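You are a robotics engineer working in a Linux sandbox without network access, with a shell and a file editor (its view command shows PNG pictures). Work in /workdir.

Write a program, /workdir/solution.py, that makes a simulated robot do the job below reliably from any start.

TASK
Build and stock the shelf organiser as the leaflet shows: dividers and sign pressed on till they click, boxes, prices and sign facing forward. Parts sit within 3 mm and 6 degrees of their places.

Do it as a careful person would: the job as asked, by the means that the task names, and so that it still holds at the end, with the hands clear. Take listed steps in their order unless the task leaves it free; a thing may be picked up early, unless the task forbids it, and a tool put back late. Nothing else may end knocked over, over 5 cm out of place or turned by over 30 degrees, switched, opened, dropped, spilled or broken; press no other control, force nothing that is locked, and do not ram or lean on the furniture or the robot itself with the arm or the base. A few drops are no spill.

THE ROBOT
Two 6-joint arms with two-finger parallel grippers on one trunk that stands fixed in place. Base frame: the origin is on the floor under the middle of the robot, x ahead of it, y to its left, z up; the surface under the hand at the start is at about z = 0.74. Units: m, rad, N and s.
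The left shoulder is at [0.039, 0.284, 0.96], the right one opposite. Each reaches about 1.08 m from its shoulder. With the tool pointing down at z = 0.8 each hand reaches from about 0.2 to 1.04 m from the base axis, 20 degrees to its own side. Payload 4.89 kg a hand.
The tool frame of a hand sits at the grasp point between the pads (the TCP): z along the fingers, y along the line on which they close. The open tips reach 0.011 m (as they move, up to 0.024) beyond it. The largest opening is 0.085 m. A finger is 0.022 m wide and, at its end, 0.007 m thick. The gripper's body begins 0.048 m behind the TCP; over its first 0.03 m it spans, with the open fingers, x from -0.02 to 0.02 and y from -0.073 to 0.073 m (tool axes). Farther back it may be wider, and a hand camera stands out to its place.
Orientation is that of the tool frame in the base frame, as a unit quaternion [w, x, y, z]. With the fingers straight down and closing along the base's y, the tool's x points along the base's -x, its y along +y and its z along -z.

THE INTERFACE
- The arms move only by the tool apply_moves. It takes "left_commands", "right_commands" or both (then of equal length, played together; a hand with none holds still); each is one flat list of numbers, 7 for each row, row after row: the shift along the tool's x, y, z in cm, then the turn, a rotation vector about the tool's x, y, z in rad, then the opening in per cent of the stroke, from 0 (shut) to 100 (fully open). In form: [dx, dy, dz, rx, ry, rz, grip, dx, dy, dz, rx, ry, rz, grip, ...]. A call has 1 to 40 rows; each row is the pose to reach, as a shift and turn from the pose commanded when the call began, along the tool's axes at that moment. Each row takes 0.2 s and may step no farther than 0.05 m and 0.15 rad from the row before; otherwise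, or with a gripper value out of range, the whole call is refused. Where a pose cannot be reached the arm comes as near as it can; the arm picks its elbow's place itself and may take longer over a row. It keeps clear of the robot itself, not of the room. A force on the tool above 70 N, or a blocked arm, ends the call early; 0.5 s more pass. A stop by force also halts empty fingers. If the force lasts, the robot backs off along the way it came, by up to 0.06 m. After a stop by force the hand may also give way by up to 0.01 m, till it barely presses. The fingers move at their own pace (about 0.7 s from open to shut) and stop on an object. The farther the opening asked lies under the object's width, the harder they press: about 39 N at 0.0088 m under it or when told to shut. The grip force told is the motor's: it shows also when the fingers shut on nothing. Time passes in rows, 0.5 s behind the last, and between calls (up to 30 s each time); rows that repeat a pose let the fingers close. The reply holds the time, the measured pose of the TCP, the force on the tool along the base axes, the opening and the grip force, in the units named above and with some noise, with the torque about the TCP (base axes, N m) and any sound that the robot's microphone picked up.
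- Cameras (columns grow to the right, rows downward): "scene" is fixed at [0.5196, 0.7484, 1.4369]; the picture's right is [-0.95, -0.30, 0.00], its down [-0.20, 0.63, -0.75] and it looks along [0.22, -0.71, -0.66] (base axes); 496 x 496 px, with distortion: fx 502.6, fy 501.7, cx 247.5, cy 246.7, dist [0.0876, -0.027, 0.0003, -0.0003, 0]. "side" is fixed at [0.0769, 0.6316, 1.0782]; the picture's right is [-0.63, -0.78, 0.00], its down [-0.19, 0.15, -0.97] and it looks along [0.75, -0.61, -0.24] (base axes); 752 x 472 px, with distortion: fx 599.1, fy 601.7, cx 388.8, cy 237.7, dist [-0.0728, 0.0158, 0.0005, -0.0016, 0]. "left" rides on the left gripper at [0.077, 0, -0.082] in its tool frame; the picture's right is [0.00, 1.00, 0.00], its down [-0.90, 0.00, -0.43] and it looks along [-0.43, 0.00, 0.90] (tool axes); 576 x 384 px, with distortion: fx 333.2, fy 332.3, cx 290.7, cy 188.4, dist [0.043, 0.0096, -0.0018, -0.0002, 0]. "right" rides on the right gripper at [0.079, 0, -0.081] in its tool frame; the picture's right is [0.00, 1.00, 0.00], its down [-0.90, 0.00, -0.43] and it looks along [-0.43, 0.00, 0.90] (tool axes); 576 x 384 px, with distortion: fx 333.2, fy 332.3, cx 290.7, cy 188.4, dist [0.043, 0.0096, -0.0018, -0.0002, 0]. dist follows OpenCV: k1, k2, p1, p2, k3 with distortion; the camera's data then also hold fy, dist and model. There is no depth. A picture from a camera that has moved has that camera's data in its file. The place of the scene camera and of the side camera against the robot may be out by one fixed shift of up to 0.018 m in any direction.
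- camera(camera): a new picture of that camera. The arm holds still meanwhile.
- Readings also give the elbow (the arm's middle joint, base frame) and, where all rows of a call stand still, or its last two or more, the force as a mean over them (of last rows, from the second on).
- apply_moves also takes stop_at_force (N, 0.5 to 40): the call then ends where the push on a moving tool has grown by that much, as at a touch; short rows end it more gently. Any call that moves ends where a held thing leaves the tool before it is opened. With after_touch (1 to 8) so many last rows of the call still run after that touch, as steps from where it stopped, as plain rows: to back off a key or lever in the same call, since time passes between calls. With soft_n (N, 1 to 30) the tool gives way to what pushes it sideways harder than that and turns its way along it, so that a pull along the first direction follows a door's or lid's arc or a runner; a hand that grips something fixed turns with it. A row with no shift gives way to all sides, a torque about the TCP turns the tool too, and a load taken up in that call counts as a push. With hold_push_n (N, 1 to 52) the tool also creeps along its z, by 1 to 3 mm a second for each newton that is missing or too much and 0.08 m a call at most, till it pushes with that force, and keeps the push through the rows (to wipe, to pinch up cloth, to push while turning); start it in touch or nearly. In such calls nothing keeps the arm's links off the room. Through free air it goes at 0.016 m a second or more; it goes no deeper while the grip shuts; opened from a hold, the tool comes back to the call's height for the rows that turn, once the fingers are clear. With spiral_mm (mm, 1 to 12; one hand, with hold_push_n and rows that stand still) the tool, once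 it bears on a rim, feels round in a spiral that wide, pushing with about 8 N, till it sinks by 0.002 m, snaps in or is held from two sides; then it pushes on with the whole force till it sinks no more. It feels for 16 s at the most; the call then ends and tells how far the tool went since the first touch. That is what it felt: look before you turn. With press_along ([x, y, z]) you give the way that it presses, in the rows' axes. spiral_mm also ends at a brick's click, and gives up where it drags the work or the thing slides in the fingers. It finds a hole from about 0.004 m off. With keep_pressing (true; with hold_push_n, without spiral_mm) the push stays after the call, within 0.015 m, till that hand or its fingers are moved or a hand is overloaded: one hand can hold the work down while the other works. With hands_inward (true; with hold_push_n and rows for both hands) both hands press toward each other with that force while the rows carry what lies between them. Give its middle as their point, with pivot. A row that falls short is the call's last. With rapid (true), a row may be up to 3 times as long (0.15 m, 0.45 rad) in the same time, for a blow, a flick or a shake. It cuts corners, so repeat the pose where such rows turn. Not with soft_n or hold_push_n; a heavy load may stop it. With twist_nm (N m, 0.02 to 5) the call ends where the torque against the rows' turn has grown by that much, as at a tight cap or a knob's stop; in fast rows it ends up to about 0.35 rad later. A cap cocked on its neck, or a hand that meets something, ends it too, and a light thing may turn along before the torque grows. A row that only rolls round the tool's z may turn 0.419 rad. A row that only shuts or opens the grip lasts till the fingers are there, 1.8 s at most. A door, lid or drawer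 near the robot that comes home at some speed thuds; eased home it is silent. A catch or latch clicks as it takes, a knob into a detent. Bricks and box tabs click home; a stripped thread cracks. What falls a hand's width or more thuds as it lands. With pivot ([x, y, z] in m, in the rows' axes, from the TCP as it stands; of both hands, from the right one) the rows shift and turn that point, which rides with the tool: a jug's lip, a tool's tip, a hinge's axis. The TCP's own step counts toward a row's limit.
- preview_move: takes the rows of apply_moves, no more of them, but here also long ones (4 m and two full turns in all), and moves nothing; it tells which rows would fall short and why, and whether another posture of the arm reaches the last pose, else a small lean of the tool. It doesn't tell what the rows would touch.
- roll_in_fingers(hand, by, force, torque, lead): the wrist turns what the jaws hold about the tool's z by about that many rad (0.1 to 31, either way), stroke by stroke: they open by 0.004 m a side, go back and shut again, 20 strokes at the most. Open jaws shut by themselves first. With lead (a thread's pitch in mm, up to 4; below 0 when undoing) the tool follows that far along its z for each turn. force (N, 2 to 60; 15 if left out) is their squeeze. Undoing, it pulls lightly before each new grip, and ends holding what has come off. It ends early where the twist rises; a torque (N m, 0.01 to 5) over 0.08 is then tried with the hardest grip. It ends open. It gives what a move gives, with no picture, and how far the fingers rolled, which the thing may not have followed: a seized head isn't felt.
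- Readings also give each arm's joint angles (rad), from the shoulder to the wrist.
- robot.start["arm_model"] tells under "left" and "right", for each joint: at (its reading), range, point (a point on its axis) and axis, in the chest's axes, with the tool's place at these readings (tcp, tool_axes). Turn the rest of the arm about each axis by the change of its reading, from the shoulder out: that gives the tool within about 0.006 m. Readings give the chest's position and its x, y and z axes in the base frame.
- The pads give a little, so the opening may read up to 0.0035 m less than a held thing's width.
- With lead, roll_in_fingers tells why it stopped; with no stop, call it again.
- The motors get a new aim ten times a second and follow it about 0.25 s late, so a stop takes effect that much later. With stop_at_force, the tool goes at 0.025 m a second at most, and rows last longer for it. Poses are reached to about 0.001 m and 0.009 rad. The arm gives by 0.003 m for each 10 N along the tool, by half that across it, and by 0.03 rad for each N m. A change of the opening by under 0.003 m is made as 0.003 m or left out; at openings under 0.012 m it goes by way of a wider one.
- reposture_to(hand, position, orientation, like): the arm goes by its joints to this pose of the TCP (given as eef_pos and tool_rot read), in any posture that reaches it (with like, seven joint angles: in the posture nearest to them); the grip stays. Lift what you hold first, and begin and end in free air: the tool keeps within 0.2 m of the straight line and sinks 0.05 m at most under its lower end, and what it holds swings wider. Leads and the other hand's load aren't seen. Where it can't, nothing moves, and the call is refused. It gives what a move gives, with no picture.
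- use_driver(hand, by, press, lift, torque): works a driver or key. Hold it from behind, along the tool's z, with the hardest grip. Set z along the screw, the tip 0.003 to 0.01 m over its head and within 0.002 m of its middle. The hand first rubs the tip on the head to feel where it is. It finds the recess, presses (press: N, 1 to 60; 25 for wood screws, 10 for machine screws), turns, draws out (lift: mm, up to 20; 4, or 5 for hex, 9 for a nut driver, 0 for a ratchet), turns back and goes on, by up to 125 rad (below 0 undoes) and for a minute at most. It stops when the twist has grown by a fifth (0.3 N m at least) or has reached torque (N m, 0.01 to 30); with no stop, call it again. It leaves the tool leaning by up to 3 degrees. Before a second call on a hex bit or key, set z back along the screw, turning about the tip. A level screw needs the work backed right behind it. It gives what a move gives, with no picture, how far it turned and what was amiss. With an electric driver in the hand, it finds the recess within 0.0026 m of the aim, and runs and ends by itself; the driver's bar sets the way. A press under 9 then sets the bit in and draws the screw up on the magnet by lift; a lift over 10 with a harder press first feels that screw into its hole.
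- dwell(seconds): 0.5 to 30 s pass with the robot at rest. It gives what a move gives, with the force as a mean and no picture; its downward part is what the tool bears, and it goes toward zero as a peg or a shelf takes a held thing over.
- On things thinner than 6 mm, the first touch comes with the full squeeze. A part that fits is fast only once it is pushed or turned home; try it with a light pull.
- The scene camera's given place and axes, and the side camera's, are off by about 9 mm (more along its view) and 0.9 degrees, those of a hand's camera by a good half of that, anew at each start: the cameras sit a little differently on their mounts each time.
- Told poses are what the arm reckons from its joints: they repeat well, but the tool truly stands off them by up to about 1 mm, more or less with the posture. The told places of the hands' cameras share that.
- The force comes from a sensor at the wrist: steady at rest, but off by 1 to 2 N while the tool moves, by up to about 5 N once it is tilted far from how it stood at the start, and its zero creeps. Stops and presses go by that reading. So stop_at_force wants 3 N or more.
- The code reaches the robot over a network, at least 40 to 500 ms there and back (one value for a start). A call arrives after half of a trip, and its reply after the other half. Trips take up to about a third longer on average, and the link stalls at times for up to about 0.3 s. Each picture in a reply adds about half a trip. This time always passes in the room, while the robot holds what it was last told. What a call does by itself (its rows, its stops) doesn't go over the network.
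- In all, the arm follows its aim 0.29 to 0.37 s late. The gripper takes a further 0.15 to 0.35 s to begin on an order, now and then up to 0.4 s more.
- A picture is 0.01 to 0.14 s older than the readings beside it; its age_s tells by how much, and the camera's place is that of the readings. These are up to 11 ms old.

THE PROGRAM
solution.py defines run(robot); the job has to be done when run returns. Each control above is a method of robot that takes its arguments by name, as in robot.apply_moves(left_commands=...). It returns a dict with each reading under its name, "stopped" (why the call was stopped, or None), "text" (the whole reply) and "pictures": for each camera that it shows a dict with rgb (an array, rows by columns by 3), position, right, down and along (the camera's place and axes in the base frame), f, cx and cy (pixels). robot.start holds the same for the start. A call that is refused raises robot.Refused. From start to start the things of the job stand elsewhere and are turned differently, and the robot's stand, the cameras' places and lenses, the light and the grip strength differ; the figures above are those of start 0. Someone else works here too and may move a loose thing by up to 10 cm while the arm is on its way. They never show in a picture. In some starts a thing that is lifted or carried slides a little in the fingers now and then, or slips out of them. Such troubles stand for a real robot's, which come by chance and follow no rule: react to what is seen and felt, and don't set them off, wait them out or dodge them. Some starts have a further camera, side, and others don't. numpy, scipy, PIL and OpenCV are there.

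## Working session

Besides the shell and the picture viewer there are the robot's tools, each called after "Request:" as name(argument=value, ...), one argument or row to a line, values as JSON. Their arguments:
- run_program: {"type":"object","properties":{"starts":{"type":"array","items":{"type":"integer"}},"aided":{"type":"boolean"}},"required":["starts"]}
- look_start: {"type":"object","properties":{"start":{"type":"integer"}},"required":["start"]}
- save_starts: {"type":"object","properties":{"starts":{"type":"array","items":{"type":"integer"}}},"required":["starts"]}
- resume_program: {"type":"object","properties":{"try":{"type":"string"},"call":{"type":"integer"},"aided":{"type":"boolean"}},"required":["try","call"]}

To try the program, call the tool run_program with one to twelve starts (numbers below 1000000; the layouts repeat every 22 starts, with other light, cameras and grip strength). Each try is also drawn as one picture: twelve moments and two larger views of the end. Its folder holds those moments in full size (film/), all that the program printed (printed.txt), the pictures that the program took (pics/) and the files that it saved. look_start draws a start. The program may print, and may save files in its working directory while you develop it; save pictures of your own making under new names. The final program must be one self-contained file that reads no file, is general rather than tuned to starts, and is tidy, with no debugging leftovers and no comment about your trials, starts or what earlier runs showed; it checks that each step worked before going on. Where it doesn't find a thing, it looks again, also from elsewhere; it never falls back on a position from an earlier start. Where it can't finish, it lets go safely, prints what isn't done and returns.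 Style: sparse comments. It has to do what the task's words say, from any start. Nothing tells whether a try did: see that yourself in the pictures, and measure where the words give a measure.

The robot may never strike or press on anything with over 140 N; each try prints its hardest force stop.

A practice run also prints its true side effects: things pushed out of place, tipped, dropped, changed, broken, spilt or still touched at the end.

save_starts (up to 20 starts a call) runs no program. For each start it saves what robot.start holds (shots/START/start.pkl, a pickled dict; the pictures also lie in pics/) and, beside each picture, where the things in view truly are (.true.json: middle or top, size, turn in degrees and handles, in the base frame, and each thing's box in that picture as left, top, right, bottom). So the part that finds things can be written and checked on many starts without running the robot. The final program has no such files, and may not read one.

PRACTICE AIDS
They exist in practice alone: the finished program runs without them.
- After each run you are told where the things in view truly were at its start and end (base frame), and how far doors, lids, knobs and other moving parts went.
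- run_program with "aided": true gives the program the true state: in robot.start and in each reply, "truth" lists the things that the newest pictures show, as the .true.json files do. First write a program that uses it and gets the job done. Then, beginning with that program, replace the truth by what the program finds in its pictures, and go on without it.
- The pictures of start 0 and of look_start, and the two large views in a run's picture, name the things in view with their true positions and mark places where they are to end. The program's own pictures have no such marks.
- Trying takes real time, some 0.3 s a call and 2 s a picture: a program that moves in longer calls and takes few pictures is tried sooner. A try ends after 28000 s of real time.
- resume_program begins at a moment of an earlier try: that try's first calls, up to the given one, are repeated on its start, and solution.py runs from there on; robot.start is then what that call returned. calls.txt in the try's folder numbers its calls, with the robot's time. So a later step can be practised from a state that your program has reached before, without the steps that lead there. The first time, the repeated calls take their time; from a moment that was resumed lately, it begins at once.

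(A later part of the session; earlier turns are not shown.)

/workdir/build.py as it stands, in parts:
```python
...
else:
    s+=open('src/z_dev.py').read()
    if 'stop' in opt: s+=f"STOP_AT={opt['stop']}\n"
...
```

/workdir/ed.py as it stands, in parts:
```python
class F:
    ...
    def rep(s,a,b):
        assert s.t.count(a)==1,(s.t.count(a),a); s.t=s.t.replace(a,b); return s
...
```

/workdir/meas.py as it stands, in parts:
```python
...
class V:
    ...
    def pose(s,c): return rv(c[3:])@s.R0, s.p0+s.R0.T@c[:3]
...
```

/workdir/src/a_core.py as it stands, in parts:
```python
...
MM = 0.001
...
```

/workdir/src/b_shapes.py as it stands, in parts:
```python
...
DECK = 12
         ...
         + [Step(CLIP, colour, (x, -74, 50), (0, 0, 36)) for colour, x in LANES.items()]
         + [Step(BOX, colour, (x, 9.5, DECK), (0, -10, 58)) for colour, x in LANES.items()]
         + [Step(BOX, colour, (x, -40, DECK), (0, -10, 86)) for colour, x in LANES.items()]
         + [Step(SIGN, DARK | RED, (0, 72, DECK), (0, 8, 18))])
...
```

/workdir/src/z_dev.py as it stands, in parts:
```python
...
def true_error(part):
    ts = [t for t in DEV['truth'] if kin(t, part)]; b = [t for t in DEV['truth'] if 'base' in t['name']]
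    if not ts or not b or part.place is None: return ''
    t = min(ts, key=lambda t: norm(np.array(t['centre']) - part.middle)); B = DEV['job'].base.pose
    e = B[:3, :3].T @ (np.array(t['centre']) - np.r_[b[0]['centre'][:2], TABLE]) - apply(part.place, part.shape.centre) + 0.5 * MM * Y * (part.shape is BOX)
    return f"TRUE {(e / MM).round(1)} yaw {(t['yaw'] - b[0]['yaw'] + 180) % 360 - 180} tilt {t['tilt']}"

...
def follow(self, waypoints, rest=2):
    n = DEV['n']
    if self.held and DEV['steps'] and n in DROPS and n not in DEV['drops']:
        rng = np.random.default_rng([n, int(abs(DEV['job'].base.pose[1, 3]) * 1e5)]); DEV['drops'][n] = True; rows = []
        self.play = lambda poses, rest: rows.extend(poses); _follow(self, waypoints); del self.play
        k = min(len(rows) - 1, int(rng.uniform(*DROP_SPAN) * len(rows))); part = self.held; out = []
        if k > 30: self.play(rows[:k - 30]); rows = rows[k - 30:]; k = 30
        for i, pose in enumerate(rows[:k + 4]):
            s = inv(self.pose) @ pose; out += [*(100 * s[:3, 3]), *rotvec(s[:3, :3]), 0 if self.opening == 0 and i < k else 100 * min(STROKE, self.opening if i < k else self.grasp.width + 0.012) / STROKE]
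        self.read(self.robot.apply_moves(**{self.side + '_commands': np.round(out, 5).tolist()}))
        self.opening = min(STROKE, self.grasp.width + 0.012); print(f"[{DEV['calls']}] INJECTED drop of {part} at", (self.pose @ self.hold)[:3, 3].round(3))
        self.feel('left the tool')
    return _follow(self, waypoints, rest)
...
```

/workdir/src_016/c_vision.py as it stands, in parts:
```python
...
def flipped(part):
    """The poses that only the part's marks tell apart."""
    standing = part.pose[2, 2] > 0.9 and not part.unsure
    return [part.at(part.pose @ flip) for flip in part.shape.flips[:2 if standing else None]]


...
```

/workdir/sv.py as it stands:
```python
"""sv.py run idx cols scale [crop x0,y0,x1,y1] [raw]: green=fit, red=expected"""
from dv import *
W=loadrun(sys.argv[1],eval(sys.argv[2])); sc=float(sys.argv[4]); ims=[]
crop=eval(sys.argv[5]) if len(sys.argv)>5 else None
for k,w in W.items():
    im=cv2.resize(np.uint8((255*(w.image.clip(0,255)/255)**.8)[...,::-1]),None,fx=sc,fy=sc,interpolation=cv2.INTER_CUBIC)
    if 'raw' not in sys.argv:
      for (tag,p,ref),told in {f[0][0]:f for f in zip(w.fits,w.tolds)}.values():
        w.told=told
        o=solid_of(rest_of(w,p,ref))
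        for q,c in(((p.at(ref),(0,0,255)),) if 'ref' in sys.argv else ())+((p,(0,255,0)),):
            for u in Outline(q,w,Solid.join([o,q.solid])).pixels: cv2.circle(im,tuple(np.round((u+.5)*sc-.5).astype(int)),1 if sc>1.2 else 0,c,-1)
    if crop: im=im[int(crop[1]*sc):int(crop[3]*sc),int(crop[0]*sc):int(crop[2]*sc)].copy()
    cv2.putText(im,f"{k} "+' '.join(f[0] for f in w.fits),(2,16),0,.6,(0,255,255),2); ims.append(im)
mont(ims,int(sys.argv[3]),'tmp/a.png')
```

Request:
run_program(
  starts=[23,26,27,28],
  aided=true,
)

```text
start 23: the program ran to its end; ended at 1467 s after 742 calls; force stops 0; side effects: none; picture: runs/019_start23/film.png
truly, at the start (base frame, m): shelf organiser base middle [0.762, 0.112, 0.75], turned -14.0 degrees; clear front stop middle [0.661, 0.452, 0.776], turned -99.0 degrees; clear front stop middle [0.705, 0.445, 0.776], turned -99.0 degrees; clear front stop middle [0.75, 0.438, 0.776], turned -99.0 degrees; grey back stop middle [0.647, 0.349, 0.786], turned -99.0 degrees; grey back stop middle [0.692, 0.342, 0.786], turned -99.0 degrees; grey back stop middle [0.736, 0.335, 0.786], turned -99.0 degrees; pink rose mask box middle [0.972, 0.005, 0.8], turned 104.0 degrees; pink rose mask box middle [0.894, -0.465, 0.8], turned -106.0 degrees; pink price clip middle [0.664, -0.383, 0.758], turned 39.0 degrees; teal sea spray box middle [1.061, -0.167, 0.8], turned -52.0 degrees; teal sea spray box middle [0.786, -0.407, 0.8], turned 10.0 degrees; teal price clip middle [0.732, -0.182, 0.758], turned 170.0 degrees; orange ginger tonic box middle [0.735, -0.256, 0.8], turned -97.0 degrees; orange ginger tonic box middle [0.815, -0.108, 0.8], turned -66.0 degrees; orange price clip middle [0.624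, -0.236, 0.758], turned 94.0 degrees
truly, at the end (base frame, m): shelf organiser base middle [0.762, 0.112, 0.75], turned -14.0 degrees; clear front stop middle [0.827, 0.02, 0.784], turned 166.0 degrees; clear front stop middle [0.663, 0.06, 0.784], turned 166.0 degrees; clear front stop middle [0.745, 0.04, 0.784], turned 166.0 degrees; grey back stop middle [0.854, 0.128, 0.794], turned 166.0 degrees; grey back stop middle [0.689, 0.169, 0.794], turned 166.0 degrees; grey back stop middle [0.772, 0.148, 0.794], turned 166.0 degrees; pink rose mask box middle [0.68, 0.141, 0.812], turned -14.0 degrees; pink rose mask box middle [0.671, 0.094, 0.812], turned -14.0 degrees; pink price clip middle [0.663, 0.06, 0.808], turned -14.0 degrees; teal sea spray box middle [0.753, 0.072, 0.812], turned -14.0 degrees; teal sea spray box middle [0.765, 0.12, 0.812], turned -14.0 degrees; teal price clip middle [0.745, 0.04, 0.808], turned -14.0 degrees; orange ginger tonic box middle [0.835, 0.053, 0.812], turned -14.0 degrees; orange ginger tonic box middle [0.847, 0.1, 0.812], turned -14.0 degrees; orange price clip middle [0.828, 0.02, 0.808], turned -13.0 degrees
The organiser is built and stocked.
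cpu 64 calls 742 views 152 t 1467.1

start 26: the program ran to its end; ended at 1715 s after 835 calls; force stops 0; side effects: none; picture: runs/019_start26/film.png
truly, at the start (base frame, m): shelf organiser base middle [0.897, 0.041, 0.75], turned -115.0 degrees; clear front stop middle [0.695, 0.408, 0.776], turned -98.0 degrees; clear front stop middle [0.739, 0.402, 0.776], turned -98.0 degrees; clear front stop middle [0.784, 0.396, 0.776], turned -98.0 degrees; grey back stop middle [0.683, 0.305, 0.786], turned -98.0 degrees; grey back stop middle [0.727, 0.299, 0.786], turned -98.0 degrees; grey back stop middle [0.772, 0.293, 0.786], turned -98.0 degrees; pink rose mask box middle [0.685, -0.03, 0.8], turned 179.0 degrees; pink rose mask box middle [0.715, -0.489, 0.8], turned 9.0 degrees; pink price clip middle [0.695, -0.274, 0.758], turned -39.0 degrees; teal sea spray box middle [0.763, -0.372, 0.8], turned 17.0 degrees; teal sea spray box middle [0.657, 0.092, 0.8], turned 95.0 degrees; teal price clip middle [0.939, -0.41, 0.758], turned -138.0 degrees; orange ginger tonic box middle [0.696, -0.187, 0.8], turned -85.0 degrees; orange ginger tonic box middle [0.823, -0.236, 0.8], turned -135.0 degrees; orange price clip middle [0.702, -0.11, 0.758], turned -53.0 degrees
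truly, at the end (base frame, m): shelf organiser base middle [0.838, 0.111, 0.75], turned -116.0 degrees; clear front stop middle [0.735, 0.067, 0.784], turned -116.0 degrees; clear front stop middle [0.772, 0.144, 0.784], turned -116.0 degrees; clear front stop middle [0.81, 0.22, 0.784], turned -116.0 degrees; grey back stop middle [0.834, 0.017, 0.794], turned -116.0 degrees; grey back stop middle [0.872, 0.094, 0.794], turned -116.0 degrees; grey back stop middle [0.91, 0.169, 0.794], turned -117.0 degrees; pink rose mask box middle [0.884, 0.183, 0.812], turned -117.0 degrees; pink rose mask box middle [0.84, 0.205, 0.812], turned -116.0 degrees; pink price clip middle [0.81, 0.219, 0.808], turned -116.0 degrees; teal sea spray box middle [0.802, 0.129, 0.812], turned -117.0 degrees; teal sea spray box middle [0.845, 0.107, 0.812], turned -116.0 degrees; teal price clip middle [0.771, 0.142, 0.808], turned -117.0 degrees; orange ginger tonic box middle [0.809, 0.03, 0.812], turned -116.0 degrees; orange ginger tonic box middle [0.764, 0.053, 0.812], turned -117.0 degrees; orange price clip middle [0.735, 0.068, 0.808], turned -116.0 degrees
the pink box slipped out of the fingers; trying again
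The organiser is built and stocked.
cpu 120 calls 835 views 172 t 1714.7

start 27: the program ran to its end; ended at 1776 s after 779 calls; force stops 0; side effects: none; picture: runs/019_start27/film.png
truly, at the start (base frame, m): shelf organiser base middle [0.821, 0.114, 0.75], turned 179.0 degrees; clear front stop middle [0.679, 0.463, 0.776], turned -100.0 degrees; clear front stop middle [0.724, 0.455, 0.776], turned -100.0 degrees; clear front stop middle [0.768, 0.447, 0.776], turned -100.0 degrees; grey back stop middle [0.663, 0.36, 0.786], turned -100.0 degrees; grey back stop middle [0.708, 0.352, 0.786], turned -100.0 degrees; grey back stop middle [0.752, 0.344, 0.786], turned -100.0 degrees; pink rose mask box middle [0.882, -0.086, 0.8], turned -30.0 degrees; pink rose mask box middle [0.663, -0.333, 0.8], turned -64.0 degrees; pink price clip middle [0.703, -0.078, 0.758], turned -40.0 degrees; teal sea spray box middle [1.016, -0.285, 0.8], turned -4.0 degrees; teal sea spray box middle [0.999, -0.047, 0.8], turned -113.0 degrees; teal price clip middle [0.766, -0.113, 0.758], turned -74.0 degrees; orange ginger tonic box middle [0.836, -0.192, 0.8], turned -122.0 degrees; orange ginger tonic box middle [0.748, -0.241, 0.8], turned 129.0 degrees; orange price clip middle [0.772, -0.472, 0.758], turned 46.0 degrees
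truly, at the end (base frame, m): shelf organiser base middle [0.795, 0.112, 0.75], turned 178.0 degrees; clear front stop middle [0.713, 0.189, 0.784], turned 178.0 degrees; clear front stop middle [0.797, 0.187, 0.784], turned 178.0 degrees; clear front stop middle [0.882, 0.184, 0.784], turned 178.0 degrees; grey back stop middle [0.71, 0.077, 0.794], turned 178.0 degrees; grey back stop middle [0.794, 0.074, 0.794], turned 178.0 degrees; grey back stop middle [0.879, 0.072, 0.794], turned 178.0 degrees; pink rose mask box middle [0.879, 0.1, 0.812], turned 178.0 degrees; pink rose mask box middle [0.881, 0.15, 0.812], turned 178.0 degrees; pink price clip middle [0.883, 0.183, 0.808], turned 178.0 degrees; teal sea spray box middle [0.795, 0.153, 0.812], turned 178.0 degrees; teal sea spray box middle [0.794, 0.104, 0.812], turned 178.0 degrees; teal price clip middle [0.798, 0.186, 0.808], turned 178.0 degrees; orange ginger tonic box middle [0.71, 0.107, 0.812], turned 178.0 degrees; orange ginger tonic box middle [0.712, 0.154, 0.812], turned 178.0 degrees; orange price clip middle [0.712, 0.189, 0.808], turned 178.0 degrees
The organiser is built and stocked.
cpu 79 calls 779 views 159 t 1775.3

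start 28: the program ran to its end; ended at 1602 s after 797 calls; force stops 0; side effects: none; picture: runs/019_start28/film.png
truly, at the start (base frame, m): shelf organiser base middle [0.878, 0.047, 0.75], turned 21.0 degrees; clear front stop middle [0.706, 0.355, 0.776], turned -90.0 degrees; clear front stop middle [0.751, 0.355, 0.776], turned -90.0 degrees; clear front stop middle [0.796, 0.355, 0.776], turned -90.0 degrees; grey back stop middle [0.707, 0.251, 0.786], turned -90.0 degrees; grey back stop middle [0.752, 0.251, 0.786], turned -90.0 degrees; grey back stop middle [0.797, 0.251, 0.786], turned -90.0 degrees; pink rose mask box middle [0.788, -0.176, 0.8], turned -127.0 degrees; pink rose mask box middle [0.886, -0.462, 0.8], turned 104.0 degrees; pink price clip middle [0.779, -0.278, 0.758], turned -144.0 degrees; teal sea spray box middle [1.028, -0.146, 0.8], turned -90.0 degrees; teal sea spray box middle [0.889, -0.271, 0.8], turned 67.0 degrees; teal price clip middle [0.86, -0.135, 0.758], turned -128.0 degrees; orange ginger tonic box middle [0.684, -0.357, 0.8], turned -141.0 degrees; orange ginger tonic box middle [0.806, -0.458, 0.8], turned -116.0 degrees; orange price clip middle [0.689, -0.14, 0.758], turned 61.0 degrees
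truly, at the end (base frame, m): shelf organiser base middle [0.806, 0.066, 0.75], turned 19.0 degrees; clear front stop middle [0.91, 0.023, 0.784], turned -161.0 degrees; clear front stop middle [0.749, -0.031, 0.784], turned -161.0 degrees; clear front stop middle [0.83, -0.003, 0.784], turned -161.0 degrees; grey back stop middle [0.713, 0.076, 0.794], turned 19.0 degrees; grey back stop middle [0.875, 0.129, 0.794], turned 19.0 degrees; grey back stop middle [0.794, 0.103, 0.794], turned 19.0 degrees; pink rose mask box middle [0.723, 0.048, 0.812], turned 18.0 degrees; pink rose mask box middle [0.739, 0.002, 0.812], turned 18.0 degrees; pink price clip middle [0.75, -0.031, 0.808], turned 19.0 degrees; teal sea spray box middle [0.817, 0.029, 0.812], turned 19.0 degrees; teal sea spray box middle [0.803, 0.075, 0.812], turned 19.0 degrees; teal price clip middle [0.83, -0.003, 0.808], turned 19.0 degrees; orange ginger tonic box middle [0.883, 0.102, 0.812], turned 18.0 degrees; orange ginger tonic box middle [0.9, 0.056, 0.812], turned 18.0 degrees; orange price clip middle [0.909, 0.023, 0.808], turned 19.0 degrees
the pink box is not in its place; trying again
The organiser is built and stocked.
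cpu 76 calls 797 views 162 t 1601.8
```

```bash
cd /workdir; python3 lg.py '019_*' 130 | grep -v '??\|slipped out\|built and'; python3 st.py '019_*'; grep -c 'out of reach' runs/019_*/replies.txt; grep -ho 'row [0-9]*: [a-z ]*' runs/019_*/replies.txt | cut -d: -f2 | sort | uniq -c
```

```text
## runs/019_start23
s0 [70 164s] lower False [ 0.2 -0.2  5.9]
s7 [306 624s] lower False [ 0.1 -0.2 45. ]
s19 cpu 64 calls 742 views 152 t 1467.1
   err rms true [0.9 0.5 0.1] seen-true [0.5 0.4 0.7] []
## runs/019_start26
s [53 127s] pull [-60.  80.   0.] [] left
s [61 145s] pulled [-59.8  76.2  -1.5]
s [73 174s] found v25 v26 v27 base [0.854 0.109 0.746] [-0. -0.  1.] 0.90
s [73 174s] pull [-20.  -0.   0.] [] left
s [81 191s] pulled [-16.4   0.6  -0.4]
s [93 221s] found v29 v30 v31 base [0.839 0.11  0.746] [-0. -0.  1.] 0.89
s3 [261 526s] hold v57 v58 [-0.1 -0.  14.4][-0.1 -0.4 -0.3] 0.75 
s8 [385 748s] hold v80 v81 [-0.9 -0.5  3.9][-0.   1.   0.2] 0.64 
s13 [565 1091s] hold v115 v116 [2.1 0.2 4.7][ 0.  -1.8  0. ] 0.80 
s16 [670]   !! thud stopped in row 10 (left hand): the held thing left the tool; the commanded pose is now the measured one
s16 [680 1324s] found v137 v138 v139 pink box [ 0.719 -0.208  0.801] [-0.  0.  1.] 0.74
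s16 [688 1360s] found v137 v138 v139 v140 v141 v142 pink box [ 0.719 -0.208  0.8  ] [0. 0. 1.] 0.69
s16 [699 1414s] found v137 v138 v139 v140 v141 v142 v143 v144 v145 pink box [ 0.719 -0.208  0.8  ] [ 0.  0. -1.] 0.73
s19 cpu 120 calls 835 views 172 t 1714.7
   err rms true [0.8 0.7 0.1] seen-true [0.5 0.6 0.5] ['s11 teal price clip seen[ 1.4  0.2 -0.4] true[1.6 1.1 0. ]', 's12 teal price clip seen[ 1.3 -0.  -0.6] true[2.2 0.2 0. ]', 's15 teal price clip seen[ 1.4  0.  -0.6] true[2.1 0.2 0. ]', 's18 teal price clip seen[ 1.4 -0.1 -0.4] true[2.  0.2 0. ]', 's19 teal price clip seen[ 1.4 -0.  -0.6] true[2.  0.2 0. ]']
## runs/019_start27
s [48 108s] pull [-40.  -0.   0.] [] left
s [56 156s] pulled [-36.4  -0.3   0.1]
s [68 188s] found v23 v24 v25 base [0.794 0.112 0.746] [ 0. -0.  1.] 0.92
s17 [648 1453s] hold v133 [-0.5 -0.4 14.3][-0.4 -3.  -0.1] 0.81 
s19 cpu 79 calls 779 views 159 t 1775.3
   err rms true [0.7 0.7 0.1] seen-true [0.4 0.5 1. ] []
## runs/019_start28
s [48 96s] pull [-120.   20.    0.] [] left
s [56]   !! None stopped in row 15 (left hand): the held thing left the tool; the commanded pose is now the measured one
s [56 141s] pulled [-109.7   18.6   -0.8]
s [68 171s] found v23 v24 v25 base [0.807 0.066 0.746] [-0. -0.  1.] 0.98
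s1 [119]   !! None stopped in row 5 (left hand): the held thing left the tool; the commanded pose is now the measured one
s1 [128 290s] found v33 v34 v35 divider [0.901 0.264 0.764] [-0.  0.  1.] 0.87
s13 [508 1017s] lower False [-0.6 -0.4  4.9]
s13 [513 1030s] hold v106 v107 [-0.2 -0.6  4. ][ 0.   0.1 -0.1] 0.74 
s13 the pink box is not in its place; trying again
s19 cpu 76 calls 797 views 162 t 1601.8
   err rms true [0.9 0.9 0.1] seen-true [0.4 0.7 0.5] ['s13 pink box seen[-1.8  0.9 -0.3] true[-2.2  1.5  0. ]', 's13 pink box seen[-1.9  0.8 -0.3] true[-2.2  1.5  0. ]', 's17 teal box seen[-1.3  0.7 -0.2] true[-1.5  1.9 -0. ]', 's18 teal box seen[-1.4  0.8 -0.5] true[-1.4  1.9 -0. ]', 's19 teal box seen[-1.3  0.9 -0.4] true[-1.4  1.9 -0. ]']
back stop 12 true mean [ 0.3   0.01 -0.5 ] sd [0.6  0.59 0.  ] seen-true mean [-0.19 -0.01  0.46] sd [0.4  0.56 0.34]
front stop 12 true mean [ 0.13 -0.18  0.  ] sd [0.36 0.56 0.  ] seen-true mean [-0.34  0.04 -0.37] sd [0.51 0.76 1.5 ]
clip 60 true mean [0.34 0.28 0.  ] sd [0.92 0.42 0.  ] seen-true mean [-0.1  -0.09 -0.56] sd [0.47 0.44 0.23]
box 86 true mean [0.14 0.2  0.  ] sd [0.79 0.83 0.  ] seen-true mean [-0.04 -0.4  -0.61] sd [0.37 0.44 0.2 ]
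div lowers 16 one view 0 missed 1 sd [0.34 0.19]
back lowers 12 one view 0 missed 0 sd [0.28 0.34]
front lowers 13 one view 0 missed 1 sd [0.32 0.31]
clip lowers 12 one view 0 missed 0 sd [0.41 0.33]
box lowers 26 one view 1 missed 1 sd [0.49 0.44]
sign lowers 4 one view 1 missed 0 sd [0.29 0.19]
runs/019_start23/replies.txt:0
runs/019_start26/replies.txt:0
runs/019_start27/replies.txt:0
runs/019_start28/replies.txt:0
```

```bash
cd /workdir; python3 - <<'E'
from ed import F
with F('src/b_shapes.py') as f:
    f.rep('(x, 9.5, DECK)','(x, 9.2, DECK)').rep('(x, -40, DECK)','(x, -40.3, DECK)')
with F('src/c_vision.py') as f:
    f.rep('standing = part.pose[2, 2] > 0.9 and not part.unsure','standing = part.pose[2, 2] > 0.9 and not (part.unsure or part.trail)')
with F('src/z_dev.py') as f:
    f.rep('lambda poses, rest: rows','lambda poses, rest=0: rows').rep('0.5 * MM * Y','0.2 * MM * Y')
E
grep -h 'TRUE' runs/019_*/log.txt | grep -v 'tilt 0' | grep -v stop | head -3 | cut -c1-170; python3 build.py drops='range(20)'
```

```text
(no output)
```

Request:
run_program(
  starts=[29,30,31,32],
  aided=true,
)

```text
start 29: the program ran to its end; ended at 1517 s after 637 calls; force stops 0; side effects: none; picture: runs/020_start29/film.png
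truly, at the start (base frame, m): shelf organiser base middle [0.809, 0.084, 0.75], turned -94.0 degrees; clear front stop middle [0.716, 0.42, 0.776], turned -96.0 degrees; clear front stop middle [0.761, 0.415, 0.776], turned -96.0 degrees; clear front stop middle [0.805, 0.41, 0.776], turned -96.0 degrees; grey back stop middle [0.706, 0.316, 0.786], turned -96.0 degrees; grey back stop middle [0.751, 0.311, 0.786], turned -96.0 degrees; grey back stop middle [0.796, 0.306, 0.786], turned -96.0 degrees; pink rose mask box middle [1.001, 0.062, 0.8], turned -10.0 degrees; pink rose mask box middle [0.83, -0.505, 0.8], turned 120.0 degrees; pink price clip middle [0.645, -0.037, 0.758], turned 72.0 degrees; teal sea spray box middle [0.817, -0.34, 0.8], turned -123.0 degrees; teal sea spray box middle [0.755, -0.157, 0.8], turned -171.0 degrees; teal price clip middle [0.678, -0.426, 0.758], turned -7.0 degrees; orange ginger tonic box middle [0.727, -0.239, 0.8], turned 80.0 degrees; orange ginger tonic box middle [0.969, -0.041, 0.8], turned -39.0 degrees; orange price clip middle [0.661, -0.177, 0.758], turned -98.0 degrees
truly, at the end (base frame, m): shelf organiser base middle [0.81, 0.081, 0.75], turned -94.0 degrees; clear front stop middle [0.716, 0.42, 0.776], turned -97.0 degrees; clear front stop middle [0.76, 0.415, 0.776], turned -97.0 degrees; clear front stop middle [0.805, 0.409, 0.776], turned -97.0 degrees; grey back stop middle [0.848, 0.078, 0.794], turned -94.0 degrees; grey back stop middle [0.807, 0.258, 0.762], turned -96.0 degrees; grey back stop middle [0.854, 0.163, 0.794], turned 86.0 degrees; pink rose mask box middle [1.001, 0.062, 0.8], turned -10.0 degrees; pink rose mask box middle [0.83, -0.505, 0.8], turned 120.0 degrees; pink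 price clip middle [0.645, -0.037, 0.758], turned 72.0 degrees; teal sea spray box middle [0.817, -0.34, 0.8], turned -123.0 degrees; teal sea spray box middle [0.755, -0.157, 0.8], turned -171.0 degrees; teal price clip middle [0.678, -0.426, 0.758], turned -7.0 degrees; orange ginger tonic box middle [0.727, -0.239, 0.8], turned 80.0 degrees; orange ginger tonic box middle [0.969, -0.041, 0.8], turned -39.0 degrees; orange price clip middle [0.661, -0.177, 0.758], turned -98.0 degrees
Stopped: there is no more headway.
Not in place: back stop, front stop, front stop, front stop, pink price clip, teal price clip, orange price clip, pink box, teal box, orange box, pink box, teal box, orange box, sign
cpu 164 calls 637 views 166 t 1517.2

start 30: the program ran to its end; ended at 3813 s after 1603 calls; force stops 0; side effects: none; picture: runs/020_start30/film.png
truly, at the start (base frame, m): shelf organiser base middle [0.88, 0.01, 0.75], turned 174.0 degrees; clear front stop middle [0.735, 0.294, 0.776], turned -85.0 degrees; clear front stop middle [0.78, 0.298, 0.776], turned -85.0 degrees; clear front stop middle [0.825, 0.302, 0.776], turned -85.0 degrees; grey back stop middle [0.747, 0.19, 0.786], turned -85.0 degrees; grey back stop middle [0.792, 0.195, 0.786], turned -85.0 degrees; grey back stop middle [0.836, 0.199, 0.786], turned -85.0 degrees; pink rose mask box middle [0.851, -0.245, 0.8], turned 22.0 degrees; pink rose mask box middle [0.873, -0.369, 0.8], turned -42.0 degrees; pink price clip middle [0.789, -0.512, 0.758], turned -158.0 degrees; teal sea spray box middle [0.675, -0.389, 0.8], turned -55.0 degrees; teal sea spray box middle [0.707, -0.251, 0.8], turned -9.0 degrees; teal price clip middle [0.68, -0.089, 0.758], turned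 17.0 degrees; orange ginger tonic box middle [1.083, -0.42, 0.8], turned -120.0 degrees; orange ginger tonic box middle [0.694, -0.535, 0.8], turned -69.0 degrees; orange price clip middle [0.742, -0.329, 0.758], turned -75.0 degrees
truly, at the end (base frame, m): shelf organiser base middle [0.762, 0.028, 0.75], turned 175.0 degrees; clear front stop middle [0.769, 0.101, 0.784], turned 175.0 degrees; clear front stop middle [0.684, 0.109, 0.784], turned -5.0 degrees; clear front stop middle [0.854, 0.093, 0.784], turned 175.0 degrees; grey back stop middle [0.758, -0.011, 0.794], turned 175.0 degrees; grey back stop middle [0.673, -0.002, 0.794], turned 175.0 degrees; grey back stop middle [0.843, -0.018, 0.794], turned 174.0 degrees; pink rose mask box middle [0.845, 0.011, 0.812], turned 175.0 degrees; pink rose mask box middle [0.851, 0.059, 0.812], turned 174.0 degrees; pink price clip middle [0.853, 0.093, 0.808], turned 175.0 degrees; teal sea spray box middle [0.766, 0.067, 0.812], turned 175.0 degrees; teal sea spray box middle [0.76, 0.018, 0.812], turned 175.0 degrees; teal price clip middle [0.768, 0.101, 0.808], turned 175.0 degrees; orange ginger tonic box middle [0.68, 0.076, 0.812], turned 175.0 degrees; orange ginger tonic box middle [0.675, 0.026, 0.812], turned 174.0 degrees; orange price clip middle [0.684, 0.11, 0.808], turned 175.0 degrees
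Stopped: there is no more headway.
Not in place: sign
cpu 501 calls 1603 views 377 t 3813.3

start 31: the program ran to its end; ended at 3466 s after 1374 calls; force stops 0; side effects: lanes back1 on the floor; picture: runs/020_start31/film.png
truly, at the start (base frame, m): shelf organiser base middle [0.878, -0.11, 0.75], turned -9.0 degrees; clear front stop middle [0.662, 0.336, 0.776], turned -94.0 degrees; clear front stop middle [0.707, 0.333, 0.776], turned -94.0 degrees; clear front stop middle [0.752, 0.33, 0.776], turned -94.0 degrees; grey back stop middle [0.657, 0.232, 0.786], turned -94.0 degrees; grey back stop middle [0.702, 0.229, 0.786], turned -94.0 degrees; grey back stop middle [0.747, 0.226, 0.786], turned -94.0 degrees; pink rose mask box middle [0.87, -0.279, 0.8], turned -78.0 degrees; pink rose mask box middle [0.758, -0.303, 0.8], turned -12.0 degrees; pink price clip middle [0.685, -0.437, 0.758], turned 141.0 degrees; teal sea spray box middle [0.866, -0.559, 0.8], turned -117.0 degrees; teal sea spray box middle [0.672, -0.268, 0.8], turned -16.0 degrees; teal price clip middle [0.883, -0.347, 0.758], turned -2.0 degrees; orange ginger tonic box middle [0.763, -0.427, 0.8], turned 174.0 degrees; orange ginger tonic box middle [0.654, -0.104, 0.8], turned 109.0 degrees; orange price clip middle [0.892, -0.445, 0.758], turned 121.0 degrees
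truly, at the end (base frame, m): shelf organiser base middle [0.77, -0.081, 0.75], turned -8.0 degrees; clear front stop middle [0.662, 0.336, 0.776], turned -94.0 degrees; clear front stop middle [0.707, 0.333, 0.776], turned -94.0 degrees; clear front stop middle [0.752, 0.33, 0.776], turned -94.0 degrees; grey back stop middle [0.775, -0.043, 0.794], turned -7.0 degrees; grey back stop middle [0.62, -0.08, 0.037], turned -86.0 degrees; grey back stop middle [0.69, -0.033, 0.794], turned 173.0 degrees; pink rose mask box middle [0.87, -0.279, 0.8], turned -78.0 degrees; pink rose mask box middle [0.758, -0.303, 0.8], turned -12.0 degrees; pink price clip middle [0.685, -0.437, 0.758], turned 141.0 degrees; teal sea spray box middle [0.866, -0.559, 0.8], turned -117.0 degrees; teal sea spray box middle [0.672, -0.268, 0.8], turned -16.0 degrees; teal price clip middle [0.883, -0.347, 0.758], turned -2.0 degrees; orange ginger tonic box middle [0.763, -0.427, 0.8], turned 174.0 degrees; orange ginger tonic box middle [0.674, 0.099, 0.8], turned 120.0 degrees; orange price clip middle [0.892, -0.445, 0.758], turned 121.0 degrees
Stopped: there is no more headway.
Not in place: back stop, front stop, front stop, front stop, pink price clip, teal price clip, orange price clip, pink box, teal box, orange box, pink box, teal box, orange box, sign
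cpu 340 calls 1374 views 451 t 3465.8

start 32: the program ran to its end; ended at 1910 s after 822 calls; force stops 0; side effects: none; picture: runs/020_start32/film.png
truly, at the start (base frame, m): shelf organiser base middle [0.826, 0.091, 0.75], turned -89.0 degrees; clear front stop middle [0.671, 0.458, 0.776], turned -92.0 degrees; clear front stop middle [0.716, 0.457, 0.776], turned -92.0 degrees; clear front stop middle [0.761, 0.455, 0.776], turned -92.0 degrees; grey back stop middle [0.669, 0.354, 0.786], turned -92.0 degrees; grey back stop middle [0.714, 0.353, 0.786], turned -92.0 degrees; grey back stop middle [0.759, 0.351, 0.786], turned -92.0 degrees; pink rose mask box middle [1.02, -0.273, 0.8], turned 156.0 degrees; pink rose mask box middle [0.777, -0.297, 0.8], turned 52.0 degrees; pink price clip middle [0.836, -0.499, 0.758], turned 115.0 degrees; teal sea spray box middle [0.807, -0.414, 0.8], turned -130.0 degrees; teal sea spray box middle [1.032, 0.029, 0.8], turned -123.0 degrees; teal price clip middle [0.791, -0.103, 0.758], turned 4.0 degrees; orange ginger tonic box middle [0.67, -0.329, 0.8], turned 167.0 degrees; orange ginger tonic box middle [0.687, -0.116, 0.8], turned -73.0 degrees; orange price clip middle [0.967, -0.472, 0.758], turned 86.0 degrees
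truly, at the end (base frame, m): shelf organiser base middle [0.826, 0.091, 0.75], turned -89.0 degrees; clear front stop middle [0.67, 0.458, 0.776], turned -92.0 degrees; clear front stop middle [0.715, 0.457, 0.776], turned -92.0 degrees; clear front stop middle [0.76, 0.455, 0.776], turned -92.0 degrees; grey back stop middle [0.821, 0.096, 0.779], turned 175.0 degrees; grey back stop middle [0.862, 0.177, 0.794], turned -89.0 degrees; grey back stop middle [0.864, 0.091, 0.794], turned -89.0 degrees; pink rose mask box middle [1.02, -0.273, 0.8], turned 156.0 degrees; pink rose mask box middle [0.777, -0.297, 0.8], turned 52.0 degrees; pink price clip middle [0.836, -0.499, 0.758], turned 115.0 degrees; teal sea spray box middle [0.807, -0.414, 0.8], turned -130.0 degrees; teal sea spray box middle [1.032, 0.029, 0.8], turned -123.0 degrees; teal price clip middle [0.791, -0.103, 0.758], turned 4.0 degrees; orange ginger tonic box middle [0.67, -0.329, 0.8], turned 167.0 degrees; orange ginger tonic box middle [0.687, -0.116, 0.8], turned -73.0 degrees; orange price clip middle [0.967, -0.472, 0.758], turned 86.0 degrees
Stopped: there is no more headway.
Not in place: back stop, front stop, front stop, front stop, pink price clip, teal price clip, orange price clip, pink box, teal box, orange box, pink box, teal box, orange box, sign
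cpu 205 calls 822 views 245 t 1910.3
```

```bash
cd /workdir; for s in 29 32; do python3 lg.py "020_start$s" 120 | grep -v '??\|slipped out\|!!' | sed -n '/^s[4-6] /p' | head -22; echo; done; python3 lg.py "020_start30" 120 | grep -v '??\|slipped out\|!!' | grep '^s19' | head -16;  python3 lg.py "020_start31" 120 | grep -v '??\|slipped out\|!!' | grep '^s[456]' | head -14
```

```text
s4 the back stop is not where it was; trying again
s4 [386 892s] found v80 v81 v82 rack [0.755 0.364 0.75 ] [0. 0. 1.] 0.71
s4 [395 916s] found v80 v81 v82 v83 v84 v85 rack [0.755 0.364 0.75 ] [0. 0. 1.] 0.68
s4 [402 932s] found v80 v81 v82 v83 v84 v85 v86 v87 v88 rack [0.755 0.364 0.75 ] [0. 0. 1.] 0.65
s4 [410 951s] found v89 v90 v91 back stop [0.8   0.307 0.789] [0. 0. 1.] 0.64
s4 [418 975s] found v89 v90 v91 v92 v93 v94 back stop [0.798 0.307 0.786] [0.   0.1  0.99] 0.89
s4 [426] INJECTED drop of back stop at [0.855 0.165 0.838]
s4 [436 1019s] found v96 v97 v98 back stop [0.836 0.327 0.755] [0.23 0.97 0.1 ] 0.86
s5 [469] INJECTED drop of back stop at [0.792 0.259 0.855]
s5 [478 1112s] found v105 v106 v107 back stop [0.82  0.28  0.761] [-0.23  0.94 -0.25] 0.86
s5 the fingers missed the back stop; trying again
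s5 [494 1151s] found v109 v110 v111 back stop [0.807 0.259 0.763] [ 0.04  0.98 -0.18] 0.88
s5 the back stop is not where it was; trying again
s5 [506 1181s] found v113 v114 v115 rack [0.754 0.364 0.75 ] [0. 0. 1.] 0.82
s5 [513 1196s] found v116 v117 v118 back stop [0.706 0.316 0.785] [0.01 0.11 0.99] 0.92
s6 no back stop can be brought to its place; trying again
s6 [545 1267s] found v124 v125 v126 back stop [0.806 0.259 0.763] [ 0.04  0.98 -0.18] 0.91
s6 no back stop can be brought to its place; trying again
s6 [552 1285s] found v127 v128 v129 back stop [0.806 0.259 0.763] [ 0.04  0.98 -0.18] 0.90
s6 no back stop can be brought to its place; trying again
s6 [559 1304s] found v130 v131 v132 back stop [0.806 0.259 0.763] [ 0.04  0.98 -0.18] 0.92
s6 no back stop can be brought to its place; trying again

s4 [355] INJECTED drop of back stop at [0.854 0.204 0.835]
s4 [364 746s] found v76 v77 v78 back stop [0.863 0.093 0.791] [-0. -0.  1.] 0.59
s4 [374 775s] found v76 v77 v78 v79 v80 v81 back stop [0.705 0.274 0.754] [-0.01  0.96 -0.28] 0.30
s4 [383 810s] found v76 v77 v78 v79 v80 v81 v82 v83 v84 back stop [0.863 0.091 0.791] [-0. -0.  1.] 0.30
s4 [417 876s] found v97 v98 v99 back stop [ 0.828 -0.463  0.742] [ 0.  1. -0.] 0.19
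s4 [426 898s] found v97 v98 v99 v100 v101 v102 back stop [ 0.818 -0.461  0.742] [-0.  1. -0.] 0.15
s4 [461 964s] found v115 v116 v117 back stop [ 0.907 -0.347  0.806] [0.55 0.01 0.84] 0.34
s4 [490 1018s] found v128 v129 v130 back stop [1.247 0.21  0.742] [-0.  1. -0.] 0.67
s5 [519] INJECTED drop of back stop at [0.836 0.199 0.879]
s5 [527 1103s] found v137 v138 v139 back stop [0.864 0.092 0.796] [-0. -0.  1.] 0.49
s5 [536 1131s] found v137 v138 v139 v140 v141 v142 back stop [0.622 0.235 0.742] [-0.  1.  0.] 0.53
s5 [545 1162s] found v137 v138 v139 v140 v141 v142 v143 v144 v145 back stop [0.704 0.274 0.755] [ 0.01  0.95 -0.3 ] 0.52
s5 [579 1227s] found v158 v159 v160 back stop [ 0.82  -0.462  0.742] [ 0.  1. -0.] 0.18
s5 [587 1248s] found v158 v159 v160 v161 v162 v163 back stop [ 0.819 -0.459  0.742] [-0.  1. -0.] 0.13
s5 [622 1314s] found v176 v177 v178 back stop [ 0.829 -0.632  0.756] [-0.34  0.94 -0.01] 0.19
s5 [652 1376s] found v189 v190 v191 back stop [0.704 0.274 0.755] [ 0.01  0.96 -0.27] 0.74
s6 no back stop can be brought to its place; trying again
s6 [687 1454s] found v198 v199 v200 back stop [0.622 0.235 0.745] [-0.05  1.    0.01] 0.91
s6 the fingers missed the back stop; trying again
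s6 [704 1495s] found v202 v203 v204 back stop [0.614 0.241 0.742] [-0.  1.  0.] 0.90
s6 [713] INJECTED drop of back stop at [0.824 0.041 0.865]
s6 [722 1544s] found v206 v207 v208 back stop [0.821 0.096 0.781] [-0.01  0.77  0.63] 0.73

s19 [1411] INJECTED drop of sign at [ 0.762 -0.065  0.91 ]
s19 [1420 3184s] found v302 v303 v304 sign [ 0.801 -0.298  0.751] [-0.01  1.   -0.08] 0.75
s19 [1426 3201s] found v302 v303 v304 v305 v306 v307 sign [ 0.802 -0.299  0.749] [-0.    1.   -0.06] 0.70
s19 no sign can be brought to its place; trying again
s19 [1435 3235s] found v308 v309 v310 sign [ 0.801 -0.298  0.75 ] [-0.01  1.   -0.08] 0.75
s19 [1441 3252s] found v308 v309 v310 v311 v312 v313 sign [ 0.802 -0.299  0.749] [ 0.   -1.   -0.06] 0.71
s19 no sign can be brought to its place; trying again
s19 [1450 3287s] found v314 v315 v316 sign [ 0.801 -0.298  0.75 ] [-0.    1.   -0.08] 0.78
s19 [1456 3304s] found v314 v315 v316 v317 v318 v319 sign [ 0.802 -0.299  0.749] [-0.    1.   -0.06] 0.72
s19 no sign can be brought to its place; trying again
s19 [1465 3339s] found v320 v321 v322 sign [ 0.801 -0.298  0.751] [-0.01  1.   -0.08] 0.75
s19 [1471 3356s] found v320 v321 v322 v323 v324 v325 sign [ 0.802 -0.299  0.749] [ 0.   -1.   -0.06] 0.70
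s19 no sign can be brought to its place; trying again
s19 [1480 3390s] found v326 v327 v328 sign [ 0.801 -0.298  0.75 ] [-0.01  1.   -0.08] 0.76
s19 [1486 3406s] found v326 v327 v328 v329 v330 v331 sign [ 0.802 -0.299  0.749] [ 0.   -1.   -0.06] 0.71
s19 no sign can be brought to its place; trying again
s4 [368] INJECTED drop of back stop at [0.707 0.036 0.906]
s4 [378 884s] found v78 v79 v80 back stop [ 0.774 -0.043  0.795] [-0. -0.  1.] 0.35
s4 [389 922s] found v78 v79 v80 v81 v82 v83 back stop [ 0.858 -0.053  0.795] [-0. -0.  1.] 0.35
s4 [397 950s] found v78 v79 v80 v81 v82 v83 v84 v85 v86 back stop [ 0.774 -0.043  0.79 ] [-0. -0.  1.] 0.36
s4 [430 1021s] found v99 v100 v101 back stop [1.257 0.107 0.742] [-0.  1. -0.] 0.67
s4 [439 1048s] found v99 v100 v101 v102 v103 v104 back stop [1.257 0.107 0.742] [-0.  1. -0.] 0.67
s4 [459 1093s] lower False [-0.1  0.1 44.5]
s5 [483] INJECTED drop of back stop at [ 0.774 -0.044  0.834]
s5 [494 1167s] found v113 v114 v115 back stop [ 0.779 -0.032  0.782] [-0.72  0.7   0.01] 0.88
s6 no back stop can be brought to its place; trying again
s6 [530 1250s] found v121 v122 v123 back stop [ 0.858 -0.053  0.796] [ 0. -0.  1.] 0.34
s6 [539 1279s] found v121 v122 v123 v124 v125 v126 back stop [ 0.859 -0.053  0.798] [ 0. -0.  1.] 0.41
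s6 [550 1318s] found v121 v122 v123 v124 v125 v126 v127 v128 v129 back stop [ 0.775 -0.063  0.798] [-0.06  0.51  0.86] 0.33
s6 [583 1386s] found v142 v143 v144 back stop [1.254 0.108 0.746] [-0.  1. -0.] 0.68
```

```bash
cd /workdir; python3 sv.py 020_start29 '[124,125]' 2 0.8; cp tmp/a.png tmp/b1.png; python3 sv.py 020_start32 '[206,207]' 2 0.8; cp tmp/a.png tmp/b2.png; python3 sv.py 020_start30 '[302,304]' 2 0.8; python3 -c "
import cv2,numpy as np
cv2.imwrite('tmp/a.png',np.vstack([cv2.imread(f'tmp/{n}.png') for n in ('b1','b2','a')]))"; cat t10.py
```

```text
"""state at a view -> job with a kinematic robot"""
from t6 import *
def at_view(run,k):
    raw=pickle.load(open(f'runs/{run}/views.pkl','rb')); st=raw[k]['state']
    job=Job(types.SimpleNamespace(start=None,Refused=KeyError))
    job.parts=[Part(SH[n],c,p) for n,c,p,_ in st['parts']]
    for p,(_,_,_,place),(c,last,at,unsure) in zip(job.parts,st['parts'],st['more']):
        p.carrier,p.trail,p.taken_at,p.unsure=None if c is None else job.parts[c],last if isinstance(last,list) else [last]*(last is not None),at,unsure
        p.place=next((s.place for s in STEPS if place is not None and np.allclose(s.place,place)),place)
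    job.base=job.parts[0]; job.table=Solid(*st['table'])
    for s,a in job.arms.items(): a.mount,a.tint,a.opening,a.aim=st['arms'][s]; a.pose=a.aim; a.gap=a.opening
    return job,job.arms[raw[k]['side']]
if __name__=='__main__':
  for run,k,sh in(('013_start15',81,FRONT_STOP),('013_start12',128,SIGN)):
    job,arm=at_view(run,k); part=min(job.all(sh),key=lambda p:norm(p.middle-arm.pose[:3,3])); arm.held=part; arm.hold=inv(arm.pose)@part.pose; arm.gap=.005
    print(arm.side,arm.pose[:3].round(2),part.middle)
    down=.058 if sh is FRONT_STOP else .018
    tool=shift(0,0,-down)@arm.pose; tools=[arm.pose,tool,tool@shift(0,0,-.06)]
    reserved=Solid.join([body(arm.side,t,STROKE).grown(.03) for t in tools]); o=job.partner(arm)
    target=(part.middle+np.r_[part.middle[:2],TABLE])/2; T=shift(target)@VANTAGES
    s=strain(o.side,T); ok=np.isfinite(s); print('reach',ok.sum())
    for name,fx in(('obst',job.obstacles()),('res',Solid.join([job.obstacles(),reserved]))):
        r=room(o.side,inverse_kinematics(o.side,T[ok])[0],hand(STROKE),fx); print(name,(r>.019).sum())
    eyes=(T[ok]@CAMERA)[:,:3,3][r>.019]-part.middle; print(np.unique(eyes.round(2),axis=0)[:20].tolist())
    print(_sv if 0 else '', __import__('t6')._sv(job,arm,tools))
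```

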